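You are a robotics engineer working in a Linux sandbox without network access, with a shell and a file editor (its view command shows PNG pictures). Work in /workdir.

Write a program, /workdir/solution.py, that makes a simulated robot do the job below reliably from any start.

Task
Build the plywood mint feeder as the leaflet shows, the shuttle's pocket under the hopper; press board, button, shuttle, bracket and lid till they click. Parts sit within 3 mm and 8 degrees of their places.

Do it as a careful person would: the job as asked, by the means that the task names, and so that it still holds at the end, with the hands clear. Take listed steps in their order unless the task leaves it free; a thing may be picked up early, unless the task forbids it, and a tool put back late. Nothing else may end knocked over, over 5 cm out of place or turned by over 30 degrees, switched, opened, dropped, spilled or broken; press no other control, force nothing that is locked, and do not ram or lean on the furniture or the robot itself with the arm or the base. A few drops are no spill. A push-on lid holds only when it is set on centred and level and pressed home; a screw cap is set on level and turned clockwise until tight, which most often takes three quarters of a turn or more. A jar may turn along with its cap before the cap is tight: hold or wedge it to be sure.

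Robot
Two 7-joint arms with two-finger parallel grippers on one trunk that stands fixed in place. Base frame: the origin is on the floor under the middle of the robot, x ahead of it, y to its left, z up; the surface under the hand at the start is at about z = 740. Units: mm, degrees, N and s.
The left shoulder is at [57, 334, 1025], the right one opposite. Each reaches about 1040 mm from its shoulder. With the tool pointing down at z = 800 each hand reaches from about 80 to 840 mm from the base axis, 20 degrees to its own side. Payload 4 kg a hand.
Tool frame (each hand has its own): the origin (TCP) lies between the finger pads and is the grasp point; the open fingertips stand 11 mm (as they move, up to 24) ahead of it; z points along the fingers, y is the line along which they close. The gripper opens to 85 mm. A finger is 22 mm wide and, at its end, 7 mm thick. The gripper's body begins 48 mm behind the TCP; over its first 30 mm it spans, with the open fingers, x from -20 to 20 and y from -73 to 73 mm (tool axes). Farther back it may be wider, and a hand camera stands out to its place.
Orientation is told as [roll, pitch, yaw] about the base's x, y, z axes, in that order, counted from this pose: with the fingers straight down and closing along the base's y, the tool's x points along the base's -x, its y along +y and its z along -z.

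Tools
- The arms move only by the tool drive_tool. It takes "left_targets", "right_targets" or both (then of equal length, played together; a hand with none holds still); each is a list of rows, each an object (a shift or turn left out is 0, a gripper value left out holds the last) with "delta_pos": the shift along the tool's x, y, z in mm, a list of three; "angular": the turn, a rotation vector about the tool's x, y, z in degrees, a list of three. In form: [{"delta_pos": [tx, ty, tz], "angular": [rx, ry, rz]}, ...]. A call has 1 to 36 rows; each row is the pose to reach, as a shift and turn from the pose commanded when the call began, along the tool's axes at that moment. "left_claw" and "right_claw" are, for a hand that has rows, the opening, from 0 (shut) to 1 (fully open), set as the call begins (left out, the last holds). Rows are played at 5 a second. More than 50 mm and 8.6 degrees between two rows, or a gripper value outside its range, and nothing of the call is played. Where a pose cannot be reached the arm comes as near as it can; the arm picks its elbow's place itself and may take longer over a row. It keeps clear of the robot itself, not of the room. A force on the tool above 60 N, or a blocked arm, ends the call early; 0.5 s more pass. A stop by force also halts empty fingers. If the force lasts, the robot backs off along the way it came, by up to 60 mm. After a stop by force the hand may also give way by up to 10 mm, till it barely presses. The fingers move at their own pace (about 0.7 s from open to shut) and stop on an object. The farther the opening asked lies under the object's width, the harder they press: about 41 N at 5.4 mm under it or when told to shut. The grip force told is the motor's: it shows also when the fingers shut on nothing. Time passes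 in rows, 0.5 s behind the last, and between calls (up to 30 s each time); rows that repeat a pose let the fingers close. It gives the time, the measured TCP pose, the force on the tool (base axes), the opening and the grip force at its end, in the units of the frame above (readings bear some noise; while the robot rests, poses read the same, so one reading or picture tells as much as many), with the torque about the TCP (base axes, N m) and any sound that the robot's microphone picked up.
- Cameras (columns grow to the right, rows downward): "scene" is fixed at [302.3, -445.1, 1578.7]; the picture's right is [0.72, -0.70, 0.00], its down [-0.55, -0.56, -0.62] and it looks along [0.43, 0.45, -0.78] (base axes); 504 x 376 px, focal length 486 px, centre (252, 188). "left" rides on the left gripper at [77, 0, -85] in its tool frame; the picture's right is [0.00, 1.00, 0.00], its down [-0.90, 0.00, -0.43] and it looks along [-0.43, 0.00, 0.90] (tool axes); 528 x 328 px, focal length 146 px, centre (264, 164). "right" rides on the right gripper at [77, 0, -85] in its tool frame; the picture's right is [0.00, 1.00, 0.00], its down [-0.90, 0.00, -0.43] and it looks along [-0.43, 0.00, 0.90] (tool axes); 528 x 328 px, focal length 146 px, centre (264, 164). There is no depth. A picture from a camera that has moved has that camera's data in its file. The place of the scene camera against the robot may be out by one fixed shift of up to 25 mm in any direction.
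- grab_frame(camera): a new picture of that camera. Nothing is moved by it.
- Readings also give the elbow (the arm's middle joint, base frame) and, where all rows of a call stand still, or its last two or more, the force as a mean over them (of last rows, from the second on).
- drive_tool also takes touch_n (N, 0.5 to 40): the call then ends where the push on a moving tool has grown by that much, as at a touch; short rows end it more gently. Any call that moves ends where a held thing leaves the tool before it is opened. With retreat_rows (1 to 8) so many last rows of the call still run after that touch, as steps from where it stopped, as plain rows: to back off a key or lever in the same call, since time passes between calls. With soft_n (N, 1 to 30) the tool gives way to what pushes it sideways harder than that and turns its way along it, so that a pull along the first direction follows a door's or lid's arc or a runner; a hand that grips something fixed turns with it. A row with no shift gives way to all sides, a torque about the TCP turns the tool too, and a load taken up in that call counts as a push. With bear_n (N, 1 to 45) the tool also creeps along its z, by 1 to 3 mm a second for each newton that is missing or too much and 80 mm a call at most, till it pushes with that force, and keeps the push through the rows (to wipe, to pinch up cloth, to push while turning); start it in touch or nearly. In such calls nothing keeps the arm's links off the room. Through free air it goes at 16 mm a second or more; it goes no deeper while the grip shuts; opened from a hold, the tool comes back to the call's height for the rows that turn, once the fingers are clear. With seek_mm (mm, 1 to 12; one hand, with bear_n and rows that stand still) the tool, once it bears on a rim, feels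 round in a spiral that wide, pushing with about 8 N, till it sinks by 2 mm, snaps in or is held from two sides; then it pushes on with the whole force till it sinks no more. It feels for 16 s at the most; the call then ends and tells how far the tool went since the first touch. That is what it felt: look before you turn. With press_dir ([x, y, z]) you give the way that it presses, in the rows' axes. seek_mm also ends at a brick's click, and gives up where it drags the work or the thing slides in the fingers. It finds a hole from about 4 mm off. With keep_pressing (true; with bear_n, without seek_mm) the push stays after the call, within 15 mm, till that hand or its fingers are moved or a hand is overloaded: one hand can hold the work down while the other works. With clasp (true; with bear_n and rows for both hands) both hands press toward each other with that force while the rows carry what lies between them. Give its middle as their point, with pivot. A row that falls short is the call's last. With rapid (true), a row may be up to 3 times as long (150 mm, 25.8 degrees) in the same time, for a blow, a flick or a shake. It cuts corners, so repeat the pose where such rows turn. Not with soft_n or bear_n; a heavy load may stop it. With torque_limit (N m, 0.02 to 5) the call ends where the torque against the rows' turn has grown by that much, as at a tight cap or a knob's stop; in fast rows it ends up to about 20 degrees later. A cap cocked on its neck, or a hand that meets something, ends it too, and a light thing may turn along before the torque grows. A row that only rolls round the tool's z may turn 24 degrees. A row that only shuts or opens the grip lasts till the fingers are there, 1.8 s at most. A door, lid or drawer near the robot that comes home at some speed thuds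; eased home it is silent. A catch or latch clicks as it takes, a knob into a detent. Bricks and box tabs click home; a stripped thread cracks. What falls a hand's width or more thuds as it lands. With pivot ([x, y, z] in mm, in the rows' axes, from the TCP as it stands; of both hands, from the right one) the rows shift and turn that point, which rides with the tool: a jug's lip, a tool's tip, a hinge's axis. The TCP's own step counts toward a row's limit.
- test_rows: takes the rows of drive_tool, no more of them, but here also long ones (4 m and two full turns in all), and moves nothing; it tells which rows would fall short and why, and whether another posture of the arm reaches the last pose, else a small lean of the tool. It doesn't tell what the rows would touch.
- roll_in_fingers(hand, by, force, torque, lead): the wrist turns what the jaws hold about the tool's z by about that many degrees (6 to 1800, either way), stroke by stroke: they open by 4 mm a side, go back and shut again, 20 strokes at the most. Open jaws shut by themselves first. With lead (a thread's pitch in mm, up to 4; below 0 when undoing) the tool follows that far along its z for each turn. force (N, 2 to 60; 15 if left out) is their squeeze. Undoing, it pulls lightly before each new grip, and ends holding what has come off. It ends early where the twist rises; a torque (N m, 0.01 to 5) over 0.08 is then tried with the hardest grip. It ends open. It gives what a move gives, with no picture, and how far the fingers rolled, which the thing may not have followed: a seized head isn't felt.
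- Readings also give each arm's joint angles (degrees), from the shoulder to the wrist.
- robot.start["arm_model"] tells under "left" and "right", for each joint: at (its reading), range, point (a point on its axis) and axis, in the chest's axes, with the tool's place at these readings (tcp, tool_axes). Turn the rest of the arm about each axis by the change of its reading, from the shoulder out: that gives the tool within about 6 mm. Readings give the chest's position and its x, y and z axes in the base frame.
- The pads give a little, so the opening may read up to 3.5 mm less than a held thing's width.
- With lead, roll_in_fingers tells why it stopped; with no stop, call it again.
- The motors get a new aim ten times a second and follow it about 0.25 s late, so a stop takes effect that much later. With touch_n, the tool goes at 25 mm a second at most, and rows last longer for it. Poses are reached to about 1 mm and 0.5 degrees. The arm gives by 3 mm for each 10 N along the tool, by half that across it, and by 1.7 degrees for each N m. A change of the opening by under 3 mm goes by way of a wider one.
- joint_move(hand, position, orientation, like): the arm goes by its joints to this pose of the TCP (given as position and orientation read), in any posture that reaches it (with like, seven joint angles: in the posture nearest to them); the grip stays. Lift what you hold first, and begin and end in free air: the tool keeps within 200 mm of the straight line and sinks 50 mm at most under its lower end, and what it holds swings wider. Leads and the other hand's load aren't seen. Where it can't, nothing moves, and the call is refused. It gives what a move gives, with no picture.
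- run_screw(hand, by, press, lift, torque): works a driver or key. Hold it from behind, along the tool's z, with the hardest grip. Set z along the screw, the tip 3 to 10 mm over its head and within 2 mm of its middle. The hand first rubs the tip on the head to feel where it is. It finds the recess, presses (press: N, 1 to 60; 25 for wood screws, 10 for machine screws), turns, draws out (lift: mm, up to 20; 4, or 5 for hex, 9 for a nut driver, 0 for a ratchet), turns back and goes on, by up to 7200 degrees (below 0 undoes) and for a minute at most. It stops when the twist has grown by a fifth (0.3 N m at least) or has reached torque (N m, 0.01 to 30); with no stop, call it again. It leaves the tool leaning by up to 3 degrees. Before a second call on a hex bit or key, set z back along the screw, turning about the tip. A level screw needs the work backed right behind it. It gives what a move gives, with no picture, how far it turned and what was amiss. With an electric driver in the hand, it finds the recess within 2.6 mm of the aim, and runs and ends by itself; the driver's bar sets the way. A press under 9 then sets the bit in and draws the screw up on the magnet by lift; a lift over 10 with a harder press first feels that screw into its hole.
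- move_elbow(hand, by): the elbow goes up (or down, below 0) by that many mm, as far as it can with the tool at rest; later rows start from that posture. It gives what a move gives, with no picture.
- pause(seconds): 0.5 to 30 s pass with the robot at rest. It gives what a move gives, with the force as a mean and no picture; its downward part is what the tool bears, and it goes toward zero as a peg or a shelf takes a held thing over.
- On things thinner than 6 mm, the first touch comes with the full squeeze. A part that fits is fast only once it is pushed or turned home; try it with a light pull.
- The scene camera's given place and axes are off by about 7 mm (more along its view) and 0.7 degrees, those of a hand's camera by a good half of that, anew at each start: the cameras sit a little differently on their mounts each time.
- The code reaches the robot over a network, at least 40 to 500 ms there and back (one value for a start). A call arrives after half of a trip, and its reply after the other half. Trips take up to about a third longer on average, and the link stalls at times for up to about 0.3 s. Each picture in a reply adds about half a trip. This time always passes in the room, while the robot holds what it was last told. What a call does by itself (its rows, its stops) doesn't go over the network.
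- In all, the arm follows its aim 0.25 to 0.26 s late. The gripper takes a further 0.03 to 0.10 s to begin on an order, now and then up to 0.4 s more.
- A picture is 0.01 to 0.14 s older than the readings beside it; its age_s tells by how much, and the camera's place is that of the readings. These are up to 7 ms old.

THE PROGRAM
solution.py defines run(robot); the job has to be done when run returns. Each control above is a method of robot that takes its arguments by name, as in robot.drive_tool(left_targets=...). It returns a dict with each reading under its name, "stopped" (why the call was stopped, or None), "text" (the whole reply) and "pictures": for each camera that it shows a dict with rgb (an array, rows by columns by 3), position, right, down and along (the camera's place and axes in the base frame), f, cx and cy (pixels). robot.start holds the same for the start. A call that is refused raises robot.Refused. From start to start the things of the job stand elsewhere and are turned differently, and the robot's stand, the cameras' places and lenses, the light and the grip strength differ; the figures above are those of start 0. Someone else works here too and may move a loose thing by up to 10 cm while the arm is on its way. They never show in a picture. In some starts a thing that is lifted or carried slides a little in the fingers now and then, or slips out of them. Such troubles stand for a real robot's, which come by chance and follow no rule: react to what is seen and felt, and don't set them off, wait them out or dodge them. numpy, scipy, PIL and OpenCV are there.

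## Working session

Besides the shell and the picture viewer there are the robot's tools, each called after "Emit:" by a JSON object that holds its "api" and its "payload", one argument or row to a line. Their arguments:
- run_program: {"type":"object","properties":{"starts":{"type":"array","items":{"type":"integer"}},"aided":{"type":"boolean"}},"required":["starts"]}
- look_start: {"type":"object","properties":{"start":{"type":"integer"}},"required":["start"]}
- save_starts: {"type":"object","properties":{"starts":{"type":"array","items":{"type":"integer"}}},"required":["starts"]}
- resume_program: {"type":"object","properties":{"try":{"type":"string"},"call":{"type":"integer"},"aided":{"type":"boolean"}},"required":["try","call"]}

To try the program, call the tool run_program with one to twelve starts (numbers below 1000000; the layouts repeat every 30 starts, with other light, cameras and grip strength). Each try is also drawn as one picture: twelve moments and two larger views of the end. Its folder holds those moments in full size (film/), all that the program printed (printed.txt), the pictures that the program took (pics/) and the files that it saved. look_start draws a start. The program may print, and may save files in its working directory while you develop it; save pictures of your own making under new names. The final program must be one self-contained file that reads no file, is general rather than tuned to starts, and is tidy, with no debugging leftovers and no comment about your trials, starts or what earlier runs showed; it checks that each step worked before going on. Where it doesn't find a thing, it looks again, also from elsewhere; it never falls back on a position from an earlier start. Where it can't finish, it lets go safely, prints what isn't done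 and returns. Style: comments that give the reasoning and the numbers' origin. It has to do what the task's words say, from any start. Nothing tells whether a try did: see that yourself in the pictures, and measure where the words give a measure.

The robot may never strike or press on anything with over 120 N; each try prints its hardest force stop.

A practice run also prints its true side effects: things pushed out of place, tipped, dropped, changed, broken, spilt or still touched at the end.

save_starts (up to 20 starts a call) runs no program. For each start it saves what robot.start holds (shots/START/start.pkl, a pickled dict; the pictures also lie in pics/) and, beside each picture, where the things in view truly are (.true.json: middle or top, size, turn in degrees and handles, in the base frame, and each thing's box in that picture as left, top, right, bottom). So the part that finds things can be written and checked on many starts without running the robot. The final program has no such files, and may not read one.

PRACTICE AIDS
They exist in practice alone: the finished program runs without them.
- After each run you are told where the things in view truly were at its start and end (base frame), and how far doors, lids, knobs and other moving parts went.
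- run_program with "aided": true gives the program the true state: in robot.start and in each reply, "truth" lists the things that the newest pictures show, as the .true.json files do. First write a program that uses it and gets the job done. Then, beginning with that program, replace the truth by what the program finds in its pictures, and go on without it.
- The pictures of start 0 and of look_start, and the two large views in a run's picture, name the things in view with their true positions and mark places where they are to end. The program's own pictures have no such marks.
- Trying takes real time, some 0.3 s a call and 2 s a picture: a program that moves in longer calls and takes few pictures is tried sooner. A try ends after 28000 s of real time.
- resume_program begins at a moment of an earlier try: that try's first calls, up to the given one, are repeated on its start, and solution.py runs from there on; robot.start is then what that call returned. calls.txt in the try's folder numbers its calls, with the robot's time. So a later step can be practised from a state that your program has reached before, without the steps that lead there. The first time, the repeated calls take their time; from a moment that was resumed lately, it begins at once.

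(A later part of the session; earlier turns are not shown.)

```bash
cd /workdir && ls && wc -l src/*.py dev/*.py && cat build.py && cat src/a_geom.py src/b_parts.py
```

```text
build.py
dev
pics
runs
shots
solution.py
src
start0
   217 src/a_geom.py
   189 src/b_parts.py
   294 src/c_vision.py
   199 src/d_search.py
   218 src/e_arm.py
   195 src/f_plan.py
   473 src/g_job.py
    14 dev/b1.py
     9 dev/c1.py
    39 dev/c2.py
    16 dev/c3.py
    12 dev/c4.py
    57 dev/cad.py
    22 dev/e1.py
    36 dev/e2.py
    22 dev/e3.py
    37 dev/e4.py
    50 dev/e5.py
    26 dev/e6.py
   131 dev/fit0.py
    19 dev/g1.py
    50 dev/lib.py
    12 dev/m1.py
    32 dev/m2.py
    38 dev/p1.py
    20 dev/s1.py
    22 dev/s2.py
    14 dev/seated.py
     9 dev/sheet.py
    15 dev/slides.py
    16 dev/slips.py
    15 dev/view.py
    15 dev/x1.py
    23 dev/x2.py
    35 dev/x3.py
    50 dev/xlib.py
    78 dev/z_debug.py
  2719 total
"""python3 build.py [final] : joins src/ into solution.py"""
import glob,sys,re
s=''.join(open(f).read() for f in sorted(glob.glob('/workdir/src/?_*.py')))
if 'final' in sys.argv:
    s=''.join(l for l in s.splitlines(True) if not l.rstrip().endswith('#D'))
    assert 'dbg' not in s
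else:
    s+=open('/workdir/dev/z_debug.py').read()
compile(s,'solution.py','exec')
open('/workdir/solution.py','w').write(s); print(len(s.splitlines()),'lines')
"""Builds the plywood mint feeder with two arms and their hand cameras.

Every thing on the mat has a small solid model. The models are matched to the pictures, first by
colour and then by their edges, and the same models keep the hands clear of the work.
"""
import functools
import itertools
import math

import cv2
import numpy as np
from scipy import ndimage
from scipy.spatial import ConvexHull
from scipy.spatial.transform import Rotation

# ---------------------------------------------------------------------------
# Poses: 4 x 4 matrices, in mm and degrees
# ---------------------------------------------------------------------------

UP = np.array([0.0, 0.0, 1.0])
TOOL_DOWN = np.diag([-1.0, 1.0, -1.0, 1.0])  # the tool at orientation [0, 0, 0]


def shift(x=0.0, y=0.0, z=0.0):
    pose = np.eye(4)
    pose[:3, 3] = x, y, z
    return pose


def turn(x=0.0, y=0.0, z=0.0):
    """The rotation with this rotation vector."""
    pose = np.eye(4)
    pose[:3, :3] = cv2.Rodrigues(np.radians([x, y, z]))[0]
    return pose


def twist(six):
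    return shift(*six[:3]) @ turn(*six[3:6])


def inv(pose):
    out = np.eye(4)
    out[:3, :3] = pose[:3, :3].T
    out[:3, 3] = -pose[:3, :3].T @ pose[:3, 3]
    return out


def apply(pose, points):
    return np.asarray(points, float) @ pose[:3, :3].T + pose[:3, 3]


def rotvec(pose):
    return Rotation.from_matrix(pose[:3, :3]).as_rotvec(degrees=True)


def gap(a, b):
    """Distance and angle between two poses."""
    return np.linalg.norm(a[:3, 3] - b[:3, 3]), np.linalg.norm(rotvec(inv(a) @ b))


def heading(pose):
    return math.degrees(math.atan2(pose[1, 0], pose[0, 0]))


def lean(pose):
    """Angle between the pose's z and the vertical."""
    return math.degrees(math.acos(np.clip(pose[2, 2], -1, 1)))


def wrap(angle):
    return (angle + 180.0) % 360.0 - 180.0


def unit(v):
    return v / np.maximum(np.linalg.norm(v, axis=-1, keepdims=True), 1e-9)


def swing(a, b):
    """The shortest rotation that takes the unit vector a to b."""
    axis = np.cross(a, b)
    if np.linalg.norm(axis) < 1e-6:
        axis = np.cross(a, np.eye(3)[np.argmin(np.abs(a))])
    return turn(*(unit(axis) * math.degrees(math.acos(np.clip(np.dot(a, b), -1, 1)))))


def between(a, b, share):
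    """The pose that share of the way from a to b."""
    out = a @ turn(*(rotvec(inv(a) @ b) * share))
    out[:3, 3] = a[:3, 3] + share * (b[:3, 3] - a[:3, 3])
    return out


# ---------------------------------------------------------------------------
# Shapes: convex solids with convex holes, which rays can be cast at
# ---------------------------------------------------------------------------

MAT, WOOD, BURNT, ORANGE, RED, WHITE, BLUE, GREEN, BLACK, STEEL, GREY, GLASS, HAND = range(13)


def circle(radius, x=0.0, y=0.0, corners=24):
    """A polygon with the circle's mean radius."""
    angles = 2 * np.pi * np.arange(corners) / corners
    radius = radius * (1 + (np.pi / corners) ** 2 / 3)
    return np.c_[x + radius * np.cos(angles), y + radius * np.sin(angles)]


def rectangle(length, width, x=0.0, y=0.0, radius=0.0):
    points = []
    for k, (sx, sy) in enumerate(((1, 1), (-1, 1), (-1, -1), (1, -1))):
        for angle in np.radians(90 * k + np.linspace(0, 90, 5)) if radius else [0.0]:
            points.append((x + sx * (length / 2 - radius) + radius * np.cos(angle),
                           y + sy * (width / 2 - radius) + radius * np.sin(angle)))
    return np.array(points)


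class Solid:
    """A convex outline (anticlockwise) drawn from z0 to z1, where it may have become another."""

    def __init__(self, outline, z0, z1, material=MAT, upper=None, side=None, holes=(), pose=None):
        pose = np.eye(4) if pose is None else pose
        count = len(outline)
        low = apply(pose, np.c_[outline, np.full(count, z0)])
        high = apply(pose, np.c_[outline if upper is None else upper, np.full(count, z1)])
        low_next, high_next = np.roll(low, -1, 0), np.roll(high, -1, 0)
        sides = unit(np.cross(low_next - low + high_next - high, high - low))
        top = np.tile(pose[:3, 2], (count, 1))
        self.normals = np.r_[sides, -top[:1], top[:1]]
        self.offsets = (self.normals * np.r_[low, low[:1], high[:1]]).sum(1)
        self.side = material if side is None else side
        self.materials = np.r_[np.full(count, self.side), material, material]
        self.corners = np.r_[low, high]
        self.centre = self.corners.mean(0)
        self.radius = np.linalg.norm(self.corners - self.centre, axis=1).max()
        self.holes = holes
        # An edge is its two ends and the normals of the two faces that meet in it.
        self.edges = np.concatenate([np.stack([low, low_next, sides, -top], 1),
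                                     np.stack([high, high_next, sides, top], 1),
                                     np.stack([low, high, sides, np.roll(sides, 1, 0)], 1)])
        for hole in holes:
            edges = hole.edges.copy()
            edges[:, 2] *= -1
            edges[2 * len(edges) // 3:, 3] *= -1
            self.edges = np.r_[self.edges, edges]

    def span(self, origin, rays):
        """Where the rays enter and leave the convex body, and through which faces."""
        rate = rays @ self.normals.T
        rate[np.abs(rate) < 1e-9] = 1e-9
        reach = (self.offsets - self.normals @ origin) / rate
        entry, leave = np.where(rate < 0, reach, -1e9), np.where(rate > 0, reach, 1e9)
        face_in, face_out, rows = entry.argmax(1), leave.argmin(1), np.arange(len(rays))
        return entry[rows, face_in], leave[rows, face_out], face_in, face_out

    def cast(self, origin, rays):
        near, far, face, _ = self.span(origin, rays)
        normal, material = self.normals[face], self.materials[face]
        for hole in self.holes:
            hole_near, hole_far, _, face = hole.span(origin, rays)
            through = (hole_near <= near + 1e-3) & (hole_far > near)
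            near = np.where(through, hole_far + 1e-3, near)
            normal[through], material[through] = -hole.normals[face[through]], self.side
        return np.where((near < far) & (near > 0), near, np.inf), normal, material

    def depth_of(self, points):
        """How far the points lie outside (below 0: inside); holes count as filled."""
        return (points @ self.normals.T - self.offsets).max(1)


class Shape:
    def __init__(self, *solids):
        self.solids = solids
        self.edges = np.concatenate([s.edges for s in solids])
        self.corners = np.concatenate([s.corners for s in solids])
        self.low, self.high = self.corners.min(0), self.corners.max(0)
        self.centre = (self.low + self.high) / 2
        self.radius = np.linalg.norm(self.corners - self.centre, axis=1).max()

    def depth_of(self, points):
        return np.min([solid.depth_of(points) for solid in self.solids], axis=0)

    def skin(self):
        """Points on the surface, close enough that nothing 6 mm thick passes between them."""
        points = [self.corners]
        for solid in self.solids:
            spacing = 4.0 if solid.radius < 30 else 6.0 if solid.radius < 50 else 8.0
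            for a, b, c in solid.corners[ConvexHull(solid.corners).simplices]:
                count = int(max(np.linalg.norm(b - a), np.linalg.norm(c - a)) / spacing * 2) + 2
                s, t = np.mgrid[0:1:count * 1j, 0:1:count * 1j].reshape(2, -1, 1)
                face = (a + s * (b - a) + t * (c - a))[(s + t <= 1.001).ravel()]
                points.append(face[np.unique(np.round(face / spacing), axis=0, return_index=True)[1]])
        points = np.concatenate(points)
        return points[np.unique(np.round(points / 3), axis=0, return_index=True)[1]]


def cast(scene, origin, rays):
    """First hits of unit rays in a list of (shape, pose): distance, normal, material, list index."""
    distance, normal = np.full(len(rays), np.inf), np.tile(UP, (len(rays), 1))
    material, owner = np.full(len(rays), MAT), np.full(len(rays), -1)

    def aimed_at(body, start, directions):
        towards = body.centre - start
        return towards @ towards - np.maximum(directions @ towards, 0) ** 2 <= body.radius ** 2

    for index, (shape, pose) in enumerate(scene):
        start, local = apply(inv(pose), origin), rays @ pose[:3, :3]
        if not aimed_at(shape, start, local).any():
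            continue
        for solid in shape.solids:
            rows = np.flatnonzero(aimed_at(solid, start, local))
            if len(rows):
                far, faces, stuff = solid.cast(start, local[rows])
                first = far < distance[rows]
                rows = rows[first]
                distance[rows], normal[rows] = far[first], faces[first] @ pose[:3, :3].T
                material[rows], owner[rows] = stuff[first], index
    return distance, normal, material, owner


# ---------------------------------------------------------------------------
# The kit. Sizes are measured from close pictures of the parts, to about 0.3 mm. Each frame has
# its origin in the part's foot and its axes along those of the finished feeder.
# ---------------------------------------------------------------------------

ON_EDGE = turn(*[120 / 3 ** 0.5] * 3)  # draws an outline in the y-z plane, and its depth along x


def rod(radius, z0, z1, material=MAT, x=0.0, y=0.0, **more):
    return Solid(circle(radius, x, y, 24 if radius > 4 else 12), z0, z1, material, **more)


def block(length, width, z0, z1, material=MAT, x=0.0, y=0.0, radius=0.0, **more):
    return Solid(rectangle(length, width, x, y, radius), z0, z1, material, **more)


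def outline_round(*point_lists):
    points = np.concatenate(point_lists)
    return points[ConvexHull(points).vertices]


def arc(radius, first, last, count, x=0.0, y=0.0):
    angles = np.radians(np.linspace(first, last, count))
    return np.c_[x + radius * np.cos(angles), y + radius * np.sin(angles)]


class Pinch:
    """Where the pads may close on a part: the middle between them, the line and the width.

    The fingertips go `depth` past the middle. With no line, any line across the part's z will do.
    A pinch that is not `good` serves only where no good one is free.
    """

    def __init__(self, middle, line, width, depth, good=True):
        self.middle, self.width, self.depth, self.good = np.array(middle, float), width, depth, good
        self.line = None if line is None else np.array(line, float)


class Kind:
    """A sort of thing: its shape, the colour that it is found by and how it can be gripped.

    `folds` is 0 for a round thing, 2 for one that is the same after a half turn, else 1.
    """

    def __init__(self, name, shape, colour, folds=1, pinches=(), rests=()):
        self.name, self.shape, self.colour, self.folds = name, shape, colour, folds
        self.pinches = pinches
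        self.rests = rests or [np.eye(4)]  # how it is laid out; first, how it stands on the bare mat

    def falls(self):
        """The other ways it can come to lie: on the faces of its hull that its weight is over."""
        shape = self.shape
        steps = [np.linspace(a, b, 25) for a, b in zip(shape.low, shape.high)]
        cells = np.stack(np.meshgrid(*steps), -1).reshape(-1, 3)
        weight = cells[shape.depth_of(cells) < 0].mean(0)
        faces = ConvexHull(shape.corners).equations
        heights = -(faces[:, :3] @ weight + faces[:, 3])
        downs, poses = [-UP], []
        for face, height in sorted(zip(faces, heights), key=lambda pair: pair[1]):
            down = face[:3]
            turns = range(0, 360, 360 // self.folds if self.folds else 5)
            same = np.array([apply(turn(z=angle), down) for angle in turns])
            if (faces[:, :3] @ (weight + height * down) + faces[:, 3]).max() < 0.05 \
                    and (same @ np.array(downs).T).max() < math.cos(math.radians(20)):
                downs.append(down)
                poses.append(shift(z=-face[3]) @ swing(down, -UP))
        return poses


X_LINE, Y_LINE = (1, 0, 0), (0, 1, 0)

BASE = Kind("base", Shape(
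    block(190, 140, 0, 15, WOOD, radius=8, side=BURNT,
          holes=[block(6.4, 32.4, 4, 15, x=x, y=34) for x in (-76, 76)]),
    rod(21, 15, 17, ORANGE, -31, 22, holes=[rod(19.3, 15, 17, x=-31, y=22)]),
    rod(15, 15, 25, BLACK, 52, -36, holes=[rod(10.8, 15, 25, x=52, y=-36)]),
    block(29, 18, 15, 59, ORANGE, 5.5, 53, holes=[block(24.5, 14, 49, 59, x=5.5, y=53)]),
    *[rod(radius, z0, z1, BLACK, x, y) for x in (-69, -7) for y in (-20, -52)
      for radius, z0, z1 in ((3.5, 15, 19), (1.3, 19, 23))]),
    WOOD, pinches=[Pinch((5.5, 53, 42), Y_LINE, 18, 12), Pinch((5.5, 53, 42), X_LINE, 29, 12, False)])

BOARD = Kind("board", Shape(
    block(72, 54, 0, 1.6, BLACK,
          holes=[rod(2.1, 0, 1.6, x=x, y=y) for x in (-31, 31) for y in (-16, 16)]),
    block(15.4, 12, 1.6, 8.2, STEEL, -29.8, -1.6),
    *[block(46.6, 6, 1.6, 10, BLACK, y=y) for y in (-23.8, 23.8)]),
    BLACK, pinches=[Pinch((x, 0, 4), Y_LINE, 54, 4, x == 0) for x in (0, -16, 16)])

BUTTON = Kind("button", Shape(
    rod(10, 0, 10, BLACK), rod(15.3, 10, 17.6, BLACK), rod(11.6, 17.6, 20.5, RED),
    Solid(circle(11.6), 20.5, 23, RED, upper=circle(5))),
    RED, 0, [Pinch((0, 0, 14), None, 30.6, 2.5)])

CUP = Kind("cup", Shape(
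    Solid(circle(18.3), 0, 24.5, GREEN, upper=circle(21.9),
          holes=[Solid(circle(17.5), 2, 24.5, upper=circle(20.7))]),
    rod(22.5, 24.5, 30, GREEN, holes=[rod(20.7, 24.5, 30)])),
    GREEN, 0, [Pinch((0, 0, 26), None, 45, 6)])

SERVO = Kind("servo", Shape(
    block(22.5, 12, 0, 22, BLUE), block(32, 12, 16.2, 18.1, BLUE),
    rod(5, 22, 29.5, BLUE, -5.5), rod(2.3, 29.5, 34, WHITE, -5.5)),
    BLUE, pinches=[Pinch((0, 0, 17), Y_LINE, 12, 4.5), Pinch((0, 0, 17), X_LINE, 32, 4.5, False)])

WALL = Kind("wall", Shape(
    Solid(rectangle(58, 58, 0, 40), -3, 3, WOOD, side=BURNT, pose=ON_EDGE,
          holes=[rod(11, -3, 3, y=40, pose=ON_EDGE)]),
    Solid(outline_round(rectangle(20, 6, 0, 72), rectangle(15.5, 9, 0, 73.5)), -3, 3, WOOD,
          side=BURNT, pose=ON_EDGE),
    Solid(rectangle(32, 11, 0, 5.5), -3, 3, WOOD, side=BURNT, pose=ON_EDGE)),
    WOOD, 2, [Pinch((0, 0, 62), X_LINE, 6, 8), Pinch((0, 0, 54), Y_LINE, 58, 8, False)],
    rests=[np.eye(4), shift(z=4)])  # the rack's slots end 4 mm over the mat

DECK = Kind("deck", Shape(
    block(176, 58, 0, 6, WOOD, radius=5, side=BURNT,
          holes=[block(6.6, 20.6, 0, 6, x=-76), block(6.6, 20.6, 0, 6, x=76),
                 rod(12.5, 0, 6, x=-22, y=-4), rod(7, 0, 6, y=19)]),
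    *[rod(2.9, 6, 14, WOOD, 58, y, side=BURNT) for y in (5, -13)]),
    WOOD, pinches=[Pinch((x, 0, 3), Y_LINE, 58, 5, x == 0) for x in (0, -20, 20, -45, 45)],
    # It may lie on its 12 mm stand, or hang off it with an end or with a long side.
    rests=[np.eye(4), shift(z=12), shift(z=9) @ turn(y=6), shift(z=9) @ turn(y=-6),
           shift(z=10) @ turn(x=19), shift(z=10) @ turn(x=-19)])

SHUTTLE = Kind("shuttle", Shape(
    Solid(outline_round(arc(15.3, -148, -54, 9, 22, -23), arc(47.3, -46.3, 34.4, 14),
                        arc(7.8, 115, 210, 8)), 0, 4.8, WHITE, holes=[rod(11.7, 0, 4.8, x=22, y=-23)]),
    rod(7.4, 4.8, 17.6, WHITE)),
    WHITE, pinches=[Pinch((0, 0, 12), None, 15, 5.5)])

BRACKET = Kind("bracket", Shape(
    rod(17.5, 7, 21, ORANGE, holes=[rod(15.5, 8, 21), rod(11.7, 7, 8.01)]),
    block(16, 34, 0, 20, ORANGE, 36, radius=2, holes=[rod(3.2, 0, 20, x=36, y=y) for y in (-9, 9)]),
    block(14, 14, 7, 16, ORANGE, 22.5)),
    ORANGE, pinches=[Pinch((36, 0, 12), Y_LINE, 34, 5.5), Pinch((0, 0, 14), Y_LINE, 35, 5, False)],
    rests=[shift(z=-4.4) @ turn(y=-8.5), np.eye(4)])  # the ring's weight tips it off its block

TUBE = Kind("tube", Shape(rod(14, 0, 60, GLASS), rod(14, 60, 71.5, GREEN), rod(14, 71.5, 85, GLASS)),
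            GREEN, 0, [Pinch((0, 0, 62), None, 28, 12), Pinch((0, 0, 45), None, 28, 12, False)])

LID = Kind("lid", Shape(rod(16.7, 0, 11.8, RED)), RED, 0, [Pinch((0, 0, 6), None, 34, 5)])

# Things that are no part of the feeder, and stay where they are.
LEAFLET = Kind("leaflet", Shape(
    Solid(np.array([(-96.0, 0), (96, 0), (39, 265)]), -210, 210, WHITE, pose=ON_EDGE)), WHITE)
RACK = Kind("rack", Shape(block(100, 68, 0, 15, GREY, radius=5)), GREY, 2)
STAND = Kind("deck stand", Shape(block(10, 38, 0, 12, GREY, -50), block(10, 38, 0, 12, GREY, 50),
                                 block(90, 12, 0, 4, GREY)), GREY, 2)
PAD = Kind("bracket pad", Shape(block(26, 26, 0, 6.5, GREY)), GREY, 2)


# ---------------------------------------------------------------------------
# The hand, in its tool frame: the data sheet's figures, the rest measured from the other camera
# ---------------------------------------------------------------------------

def tip_reach(opening):
    """How far the fingertips stand ahead of the TCP: 11 mm open and 24 shut, on a 57 mm link."""
    return math.sqrt(57.15 ** 2 - (opening / 2 - 5.5) ** 2) - 32.6


@functools.lru_cache(None)
def hand_shape(opening):
    """The hand at a whole number of mm of opening. The first four solids are the two fingers."""
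    inner, tip = opening / 2, tip_reach(opening)
    knee = (inner + 31, tip - 46)
    outer = math.hypot(60, 0.45 * inner)  # the outer links' elbows spread from 60 to 63 mm
    fingers, links = [], []
    for side in (1, -1):
        def plate(half, *corners):
            return Solid(outline_round(np.array(corners) * (side, 1)), -half, half, HAND, pose=ON_EDGE)

        fingers += [plate(11, (inner, tip), (inner + 7.5, tip), (inner + 7.5, tip - 38), (inner, tip - 38)),
                    plate(11, (inner + 7.5, tip - 6), (inner + 14, tip - 8), (inner + 14, tip - 38),
                          (inner + 7.5, tip - 38))]
        links += [plate(14, (inner, tip - 38), (inner + 16, tip - 38), knee, (inner + 31, tip - 58),
                        (inner + 2, tip - 52)),
                  plate(20, (inner + 2, tip - 46), (inner + 16, tip - 44), (22, -78), (6, -84)),
                  plate(13, knee, (inner + 35, tip - 54), (outer + 6, -92), (30, -100),
                        (inner + 18, tip - 54))]
    palm = np.array([(20.0, -48), (-20, -48), (-41, -78), (-38, -100), (38, -100), (41, -78)])
    return Shape(*fingers, *links, Solid(outline_round(palm), -21, 21, HAND, pose=ON_EDGE),
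                 rod(39, -190, -98, HAND), block(28, 36, -128, -78, HAND, -44))


# These ride behind or round the camera, so they are in the way but never in its picture.
WRIST = Shape(block(66, 46, -128, -79, HAND, 69), block(50, 112, -192, -124, HAND, 61),
              rod(47, -340, -190, HAND))
```

```bash
cd /workdir && cat src/c_vision.py
```

```text
# ---------------------------------------------------------------------------
# Pictures
# ---------------------------------------------------------------------------

# The colours below are measured in pictures that were scaled to give the mat the first of them.
TYPICAL = np.array([(105, 125, 90), (180, 148, 89), (65, 50, 32), (165, 82, 26), (180, 52, 39),
                    (205, 202, 172), (42, 56, 110), (34, 84, 36), (45, 43, 33), (160, 155, 128),
                    (62, 61, 52), (140, 158, 123), (25, 25, 22)], float)  # of a face that looks up

# For each material, in light and in shade: the mean, spread and correlations of colour_features.
COLOUR_CLOUDS = (
    (MAT, (-0.15, -0.29, 4.78), (0.02, 0.03, 0.14), (0.22, 0.09, 0.19)),
    (WOOD, (0.18, -0.46, 4.98), (0.03, 0.04, 0.15), (-0.49, -0.25, 0.31)),
    (WOOD, (0.20, -0.47, 4.44), (0.04, 0.05, 0.19), (-0.44, -0.02, 0.07)),
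    (BURNT, (0.21, -0.31, 4.18), (0.04, 0.06, 0.19), (-0.30, -0.09, 0.15)),
    (BURNT, (0.15, -0.41, 3.72), (0.14, 0.19, 0.33), (-0.61, -0.49, 0.27)),
    (ORANGE, (0.63, -0.90, 4.28), (0.10, 0.21, 0.33), (-0.75, -0.69, 0.56)),
    (RED, (1.03, -0.23, 4.46), (0.19, 0.06, 0.24), (-0.63, -0.62, 0.67)),
    (WHITE, (0.01, -0.16, 5.29), (0.03, 0.03, 0.16), (-0.22, -0.02, 0.20)),
    (BLUE, (-0.20, 0.46, 4.23), (0.12, 0.28, 0.33), (-0.84, 0.60, -0.47)),
    (GREEN, (-0.69, -0.64, 3.79), (0.25, 0.16, 0.42), (0.91, 0.70, 0.75)),
    (BLACK, (0.04, -0.19, 3.97), (0.06, 0.07, 0.50), (-0.08, -0.05, 0.30)),
    (STEEL, (0.03, -0.17, 4.95), (0.05, 0.06, 0.43), (-0.48, -0.15, 0.51)),
    (GREY, (0.02, -0.12, 4.21), (0.03, 0.03, 0.18), (0.06, 0.01, 0.22)),
    (GLASS, (-0.11, -0.22, 4.63), (0.03, 0.04, 0.16), (0.40, 0.12, 0.20)),
)

# Gloss and shade make one material look like another; that counts for so much.
ALIKE = np.eye(HAND + 1, dtype=np.float32)
ALIKE[WOOD, BURNT] = ALIKE[BLACK, BURNT] = ALIKE[BURNT, GREY] = ALIKE[STEEL, GREY] = 0.5
ALIKE[BURNT, WOOD] = ALIKE[BLACK, STEEL] = ALIKE[WHITE, STEEL] = ALIKE[GREY, BLACK] = 0.7
ALIKE[BURNT, BLACK] = ALIKE[BLACK, GREY] = ALIKE[STEEL, WHITE] = 1.0
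ALIKE[MAT, GLASS] = ALIKE[GLASS, MAT] = ALIKE[STEEL, BLACK] = 0.3


def colour_features(rgb):
    """Redness, blueness and brightness, as logarithms; the 12 tames the grain of dark pixels."""
    red, green, blue = np.moveaxis(np.log(rgb + 12.0), -1, 0)
    return np.stack([red - green, blue - green, (red + green + blue) / 3], -1)


def material_shares(rgb):
    """For each colour, how likely each material is."""
    features = colour_features(rgb).reshape(-1, 3).astype(np.float32)
    odds = np.zeros((HAND + 1, len(features)), np.float32)
    for material, mean, spread, (a, b, c) in COLOUR_CLOUDS:
        cloud = np.outer(spread, spread) * [[1, a, b], [a, 1, c], [b, c, 1]]
        root = np.linalg.cholesky(np.linalg.inv(cloud)).astype(np.float32)
        far = (((features - np.float32(mean)) @ root) ** 2).sum(1)
        odds[material] += np.prod(np.diag(root)) * (1 + far / 8) ** -5.5  # Student's t, 8 degrees
    odds /= odds.sum(0) + 0.1  # the rest is for colours that nothing of the kit has
    return (ALIKE @ odds).reshape(len(ALIKE), *rgb.shape[:-1])


class Lens:
    """What is learnt about one hand's camera: the error of its mount and its colour of the mat."""

    def __init__(self):
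        self.error = np.eye(4)
        self.mat = None


def picture_pose(picture):
    pose = shift(*picture["position"])
    u, _, v = np.linalg.svd(np.c_[picture["right"], picture["down"], picture["along"]])
    pose[:3, :3] = u @ v
    return pose


class View:
    """One picture of a hand's camera, in colours that are evened out by those of the mat."""

    def __init__(self, picture, lens, tool, opening):
        self.lens, self.tool, self.stated = lens, tool, picture_pose(picture)
        self.hand = (hand_shape(round(np.clip(opening, 0, 85))), tool)
        self.focal, self.middle = picture["f"], np.array([picture["cx"], picture["cy"]]) - 0.5
        rgb = np.asarray(picture["rgb"], np.float32)
        self.size = np.array(rgb.shape[1::-1])
        self.rgb = rgb * np.float32(TYPICAL[MAT] / self.mat_colour(rgb))
        self.claims = {}

    def mat_colour(self, rgb):
        """The first picture is taken from high up, where the mat fills the middle of the view."""
        rows, columns = rgb.shape[:2]
        if self.lens.mat is None:
            middle = rgb[rows // 5:rows // 2, columns // 4:-columns // 4]
            self.lens.mat = np.median(middle.reshape(-1, 3), 0)
        sample = rgb[::4, ::4].reshape(-1, 3)
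        off = np.abs(colour_features(sample) - colour_features(self.lens.mat))
        mat = sample[(off < (0.07, 0.1, 0.5)).all(1)]
        return np.median(mat, 0) if len(mat) > len(sample) // 20 else self.lens.mat

    @property
    def pose(self):
        return self.stated @ self.lens.error

    def project(self, points):
        """Pixels; what lies behind the camera comes out far outside the picture."""
        local = apply(inv(self.pose), points)
        pixels = local[..., :2] / np.maximum(local[..., 2:], 1) * self.focal + self.middle
        return np.where(local[..., 2:] > 1, pixels, -1e4)

    def rays(self, pixels):
        local = np.c_[(pixels - self.middle) / self.focal, np.ones(len(pixels))]
        return unit(local) @ self.pose[:3, :3].T

    def cast(self, scene, pixels):
        return cast(scene, self.pose[:3, 3], self.rays(pixels))

    def scale(self, point):
        """Pixels for each mm at that point."""
        return self.focal / max(apply(inv(self.pose), point)[2], 20)

    def sample(self, image, pixels):
        pixels = np.float32(pixels)
        return cv2.remap(image, pixels[..., 0], pixels[..., 1], cv2.INTER_LINEAR)

    def render(self, scene):
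        """Material and list index of what each pixel should show, in blocks of 2 x 2 pixels."""
        grid = np.stack(np.meshgrid(*[np.arange(0.5, n, 2) for n in self.size]), -1)
        _, _, material, owner = self.cast(scene, grid.reshape(-1, 2))
        return [cv2.resize(np.int16(image).reshape(grid.shape[:2]), tuple(self.size),
                           interpolation=cv2.INTER_NEAREST) for image in (material, owner)]

    def clear(self):
        """1 where the camera's own hand is not in the way. The links are only roughly known."""
        local = apply(inv(self.pose) @ self.tool, self.hand[0].corners)
        mask, first = np.ones(self.size[::-1], np.uint8), 0
        for index, solid in enumerate(self.hand[0].solids):
            corners, first = local[first:first + len(solid.corners)], first + len(solid.corners)
            if corners[:, 2].min() > 1:
                outline = cv2.convexHull(np.int32(np.round(self.project(apply(self.tool, solid.corners)))))
                cv2.fillConvexPoly(mask, outline, 0)
                cv2.polylines(mask, [outline], True, 0, 3 if index < 4 else 9)
        mask[:4] = mask[-4:] = mask[:, :4] = mask[:, -4:] = 0
        return mask

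    def shows(self, points):
        pixels = np.clip(np.round(self.project(points)), 0, self.size - 1).astype(int)
        return self.clear[pixels[..., 1], pixels[..., 0]] > 0

    def shares(self):
        return material_shares(self.rgb)

    def unclaimed(self, things):
        """1 where the picture shows something else than the hand and these things."""
        mask = self.clear.copy()
        for thing in things:
            key = (thing.kind.name, thing.pose.tobytes())
            if key not in self.claims:
                material, owner = self.render([thing.body])
                agrees = np.take_along_axis(self.shares, material[None], 0)[0] > 0.4
                claim = (owner == 0) & (agrees | (thing.kind is LEAFLET))  # it pictures every part
                self.claims[key] = cv2.dilate(np.uint8(claim), np.ones((3, 3), np.uint8)) > 0
            mask[self.claims[key]] = 0
        return np.float32(mask)

    def expected_edges(self, shape, pose, others, spacing):
        """Points along the shape's edges that should show, each with the direction across the edge
        in the picture and the step in colour that is expected there."""
        edges, eye = shape.edges, apply(inv(pose), self.pose[:3, 3])
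        facing = np.einsum("ij,ikj->ki", eye - edges[:, :2].mean(1), edges[:, 2:]) > 0
        sharp = (edges[:, 2] * edges[:, 3]).sum(1) < SMOOTH
        ends = apply(pose, edges[(facing[0] != facing[1]) | (sharp & facing[0]), :2])
        ends = ends[apply(inv(self.pose), ends)[..., 2].min(1) > 5]
        along = np.diff(self.project(ends), axis=1)[:, 0]
        lengths = np.minimum(np.linalg.norm(along, axis=1), 600) + 1e-6
        marks = np.arange(spacing / 2, lengths.sum(), spacing)
        which = np.searchsorted(np.cumsum(lengths), marks)
        back = (np.cumsum(lengths)[which] - marks) / lengths[which]
        points = ends[which, 1] + back[:, None] * (ends[which, 0] - ends[which, 1])
        keep = self.shows(points)
        points, across = points[keep], unit(along[which][keep])[:, ::-1] * (-1, 1)
        # An edge counts if it is in front, and is the strongest within 1.5 pixels.
        beside = self.project(points) + np.array([-1.5, -0.2, 0.2, 1.5])[:, None, None] * across
        far, normal, material, owner = self.cast([(shape, pose), *others], beside.reshape(-1, 2))
        far, material, owner = far.reshape(4, -1), material.reshape(4, -1), owner.reshape(4, -1)
        normal = normal.reshape(4, -1, 3)
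        same = (material[1:] == material[:-1]) & ((normal[1:] * normal[:-1]).sum(2) > SMOOTH)
        steps = np.diff(TYPICAL[material] * (0.65 + 0.35 * np.clip(normal[..., 2:], 0, 1)), axis=0)
        size = np.linalg.norm(steps, axis=2) * ~same
        distance = np.linalg.norm(points - self.pose[:3, 3], axis=1)
        own = np.where(owner[1:3] == 0, far[1:3], np.inf).min(0)
        keep = (np.abs(own - distance) < 2.5 + distance / self.focal) & (far[1:3].min(0) > own - 2) \
            & (size[1] > 14) & (same[::2] | (size[::2] + 20 < 0.9 * size[1])).all(0)
        return points[keep], across[keep], steps[1, keep]

    def edges(self, shape, pose, others, reach):
        """The expected edge points with how far off, in pixels, and how clear each is in the picture."""
        spacing = np.clip(self.scale(apply(pose, shape.centre)) * shape.radius / 25, 1, 4)
        points, across, step = self.expected_edges(shape, pose, others, spacing)
        if not len(points):
            return points, across, np.zeros(0), np.zeros(0)
        places = np.arange(-reach - 1.5, reach + 1.51, 0.5)
        lines = self.project(points)[:, None] + places[:, None] * across[:, None]
        along = across[:, None, ::-1] * (1, -1)
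        profile = sum(self.sample(self.rgb, lines + side * along) for side in (-0.7, 0, 0.7)) / 3
        rise, places = profile[:, 4:] - profile[:, :-4], places[2:-2]
        size = np.linalg.norm(rise, axis=2)
        peak = (size[:, 1:-1] >= size[:, :-2]) & (size[:, 1:-1] > size[:, 2:])
        fitting = (rise * unit(step)[:, None]).sum(2)[:, 1:-1] > 0.3 * size[:, 1:-1]
        # A step much stronger than the expected one is no better a match for that.
        strength = np.minimum(size[:, 1:-1] / np.clip(0.4 * np.linalg.norm(step, axis=1), 16, 45)[:, None], 1.5)
        merit = peak * fitting * strength * np.exp(-0.8 * (places[1:-1] / reach) ** 2)
        rows, best = np.arange(len(points)), merit.argmax(1)
        before, at, after = (size[rows, best + k] for k in range(3))
        off = places[best + 1] + 0.25 * np.clip((before - after) / np.minimum(before - 2 * at + after, -1e-6), -1, 1)
        clarity = np.clip(1.5 * (peak * fitting * strength)[rows, best] - 0.3, 0, 1)
        return points, across, off, clarity


SMOOTH = 0.68  # faces that differ by under 47 degrees show no edge between them


def edge_equations(view, shape, pose, others, reach, axes):
    """Least squares for one view. The unknowns are the shift and turn of the shape about its centre,
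    along `axes`, and those of the camera on its mount."""
    points, across, off, clarity = view.edges(shape, pose, others, reach)
    local = apply(inv(view.pose), points)
    # How a pixel moves across its edge as the point moves in the camera's frame.
    rate = np.c_[across, -(across * local[:, :2]).sum(1) / local[:, 2]] * view.focal / local[:, 2:]
    moved, lever = rate @ view.pose[:3, :3].T @ axes, (points - apply(pose, shape.centre)) @ axes
    slope = np.c_[moved, np.radians(np.cross(lever, moved)), -rate, -np.radians(np.cross(local, rate))]
    # Neighbouring points share their errors: a view is worth 60 points of 0.3 pixels at most.
    weight = clarity / (1 + (off / max(0.4, reach / 3)) ** 2) / 0.3 ** 2 * 60 / (60 + len(off))
    return slope.T @ (slope * weight[:, None]), slope.T @ (weight * off)


def nudged(shape, pose, change, axes):
    frame = shift(*apply(pose, shape.centre))
    frame[:3, :3] = axes
    return frame @ twist(change) @ inv(frame) @ pose


def fit(shape, pose, views, doubt, others=(), reaches=(6, 4, 3, 2, 2), axes=np.eye(3)):
    """Moves the pose till the shape's edges lie on those in the views.

    `doubt` is how far the given pose may be out, in shifts along and turns about `axes`. Each
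    round looks for the edges within its reach, in pixels.
    """
    trust, change = np.maximum(doubt, 1e-3) ** -2.0, np.zeros(6)
    for reach in reaches:
        system, pull, now = np.diag(trust), -trust * change, nudged(shape, pose, change, axes)
        for view in views:
            matrix, vector = edge_equations(view, shape, now, others, reach, axes)
            system, pull = system + matrix[:6, :6], pull + vector[:6]
        change += np.linalg.solve(system, pull)
    return nudged(shape, pose, change, axes)


def calibrate(things, doubts, views, reaches):
    """Fits the things and the mounts of the cameras together. A mount may be out by some 5 mm and
    0.4 degrees; that shows because the views look at the same things from many sides."""
    lenses = list(dict.fromkeys(view.lens for view in views))
    trust = np.maximum(np.concatenate([*doubts, *[(5, 5, 5, 0.4, 0.4, 0.4)] * len(lenses)]), 1e-3) ** -2.0
    firsts, count = [thing.pose for thing in things], len(things)
    change = np.array([np.zeros(6)] * count + [np.r_[each.error[:3, 3], rotvec(each.error)] for each in lenses])
    for reach in reaches:
        system, pull = np.diag(trust), -trust * change.ravel()
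        for (k, thing), view in itertools.product(enumerate(things), views):
            others = [other.body for other in things if other is not thing]
            matrix, vector = edge_equations(view, *thing.body, others, reach, np.eye(3))
            rows = np.r_[6 * k + np.arange(6), 6 * (count + lenses.index(view.lens)) + np.arange(6)]
            system[np.ix_(rows, rows)] += matrix
            pull[rows] += vector
        change += np.linalg.solve(system, pull).reshape(-1, 6)
        for thing, first, six in zip(things, firsts, change):
            thing.pose = nudged(thing.kind.shape, first, six, np.eye(3))
        for lens, six in zip(lenses, change[count:]):
            lens.error = twist(six)


def match(shape, pose, views, others=()):
    """How well the views bear the pose out, from 0 to 1: by the edges found in their places and by
    the colours between them."""
    found = count = alike = area = 0.0
    for view in views:
        _, _, off, clarity = view.edges(shape, pose, others, 2)
        found, count = found + (clarity * np.exp(-off ** 2)).sum(), count + len(off)
        corners = np.clip(view.project(apply(pose, shape.corners)), 0, view.size - 1)
        low, high = np.int32(corners.min(0)), np.int32(corners.max(0)) + 1
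        step = max(1, int((high - low).max()) // 50)
        pixels = np.mgrid[low[0]:high[0]:step, low[1]:high[1]:step].reshape(2, -1).T
        pixels = pixels[view.clear[pixels[:, 1], pixels[:, 0]] > 0]
        _, _, material, owner = view.cast([(shape, pose), *others], pixels)
        own = owner == 0
        shares = material_shares(view.rgb[pixels[own, 1], pixels[own, 0]])
        alike += shares[material[own], np.arange(own.sum())].sum() * step ** 2
        area += own.sum() * step ** 2
    return found / (count + 5), alike / (area + 5)
```

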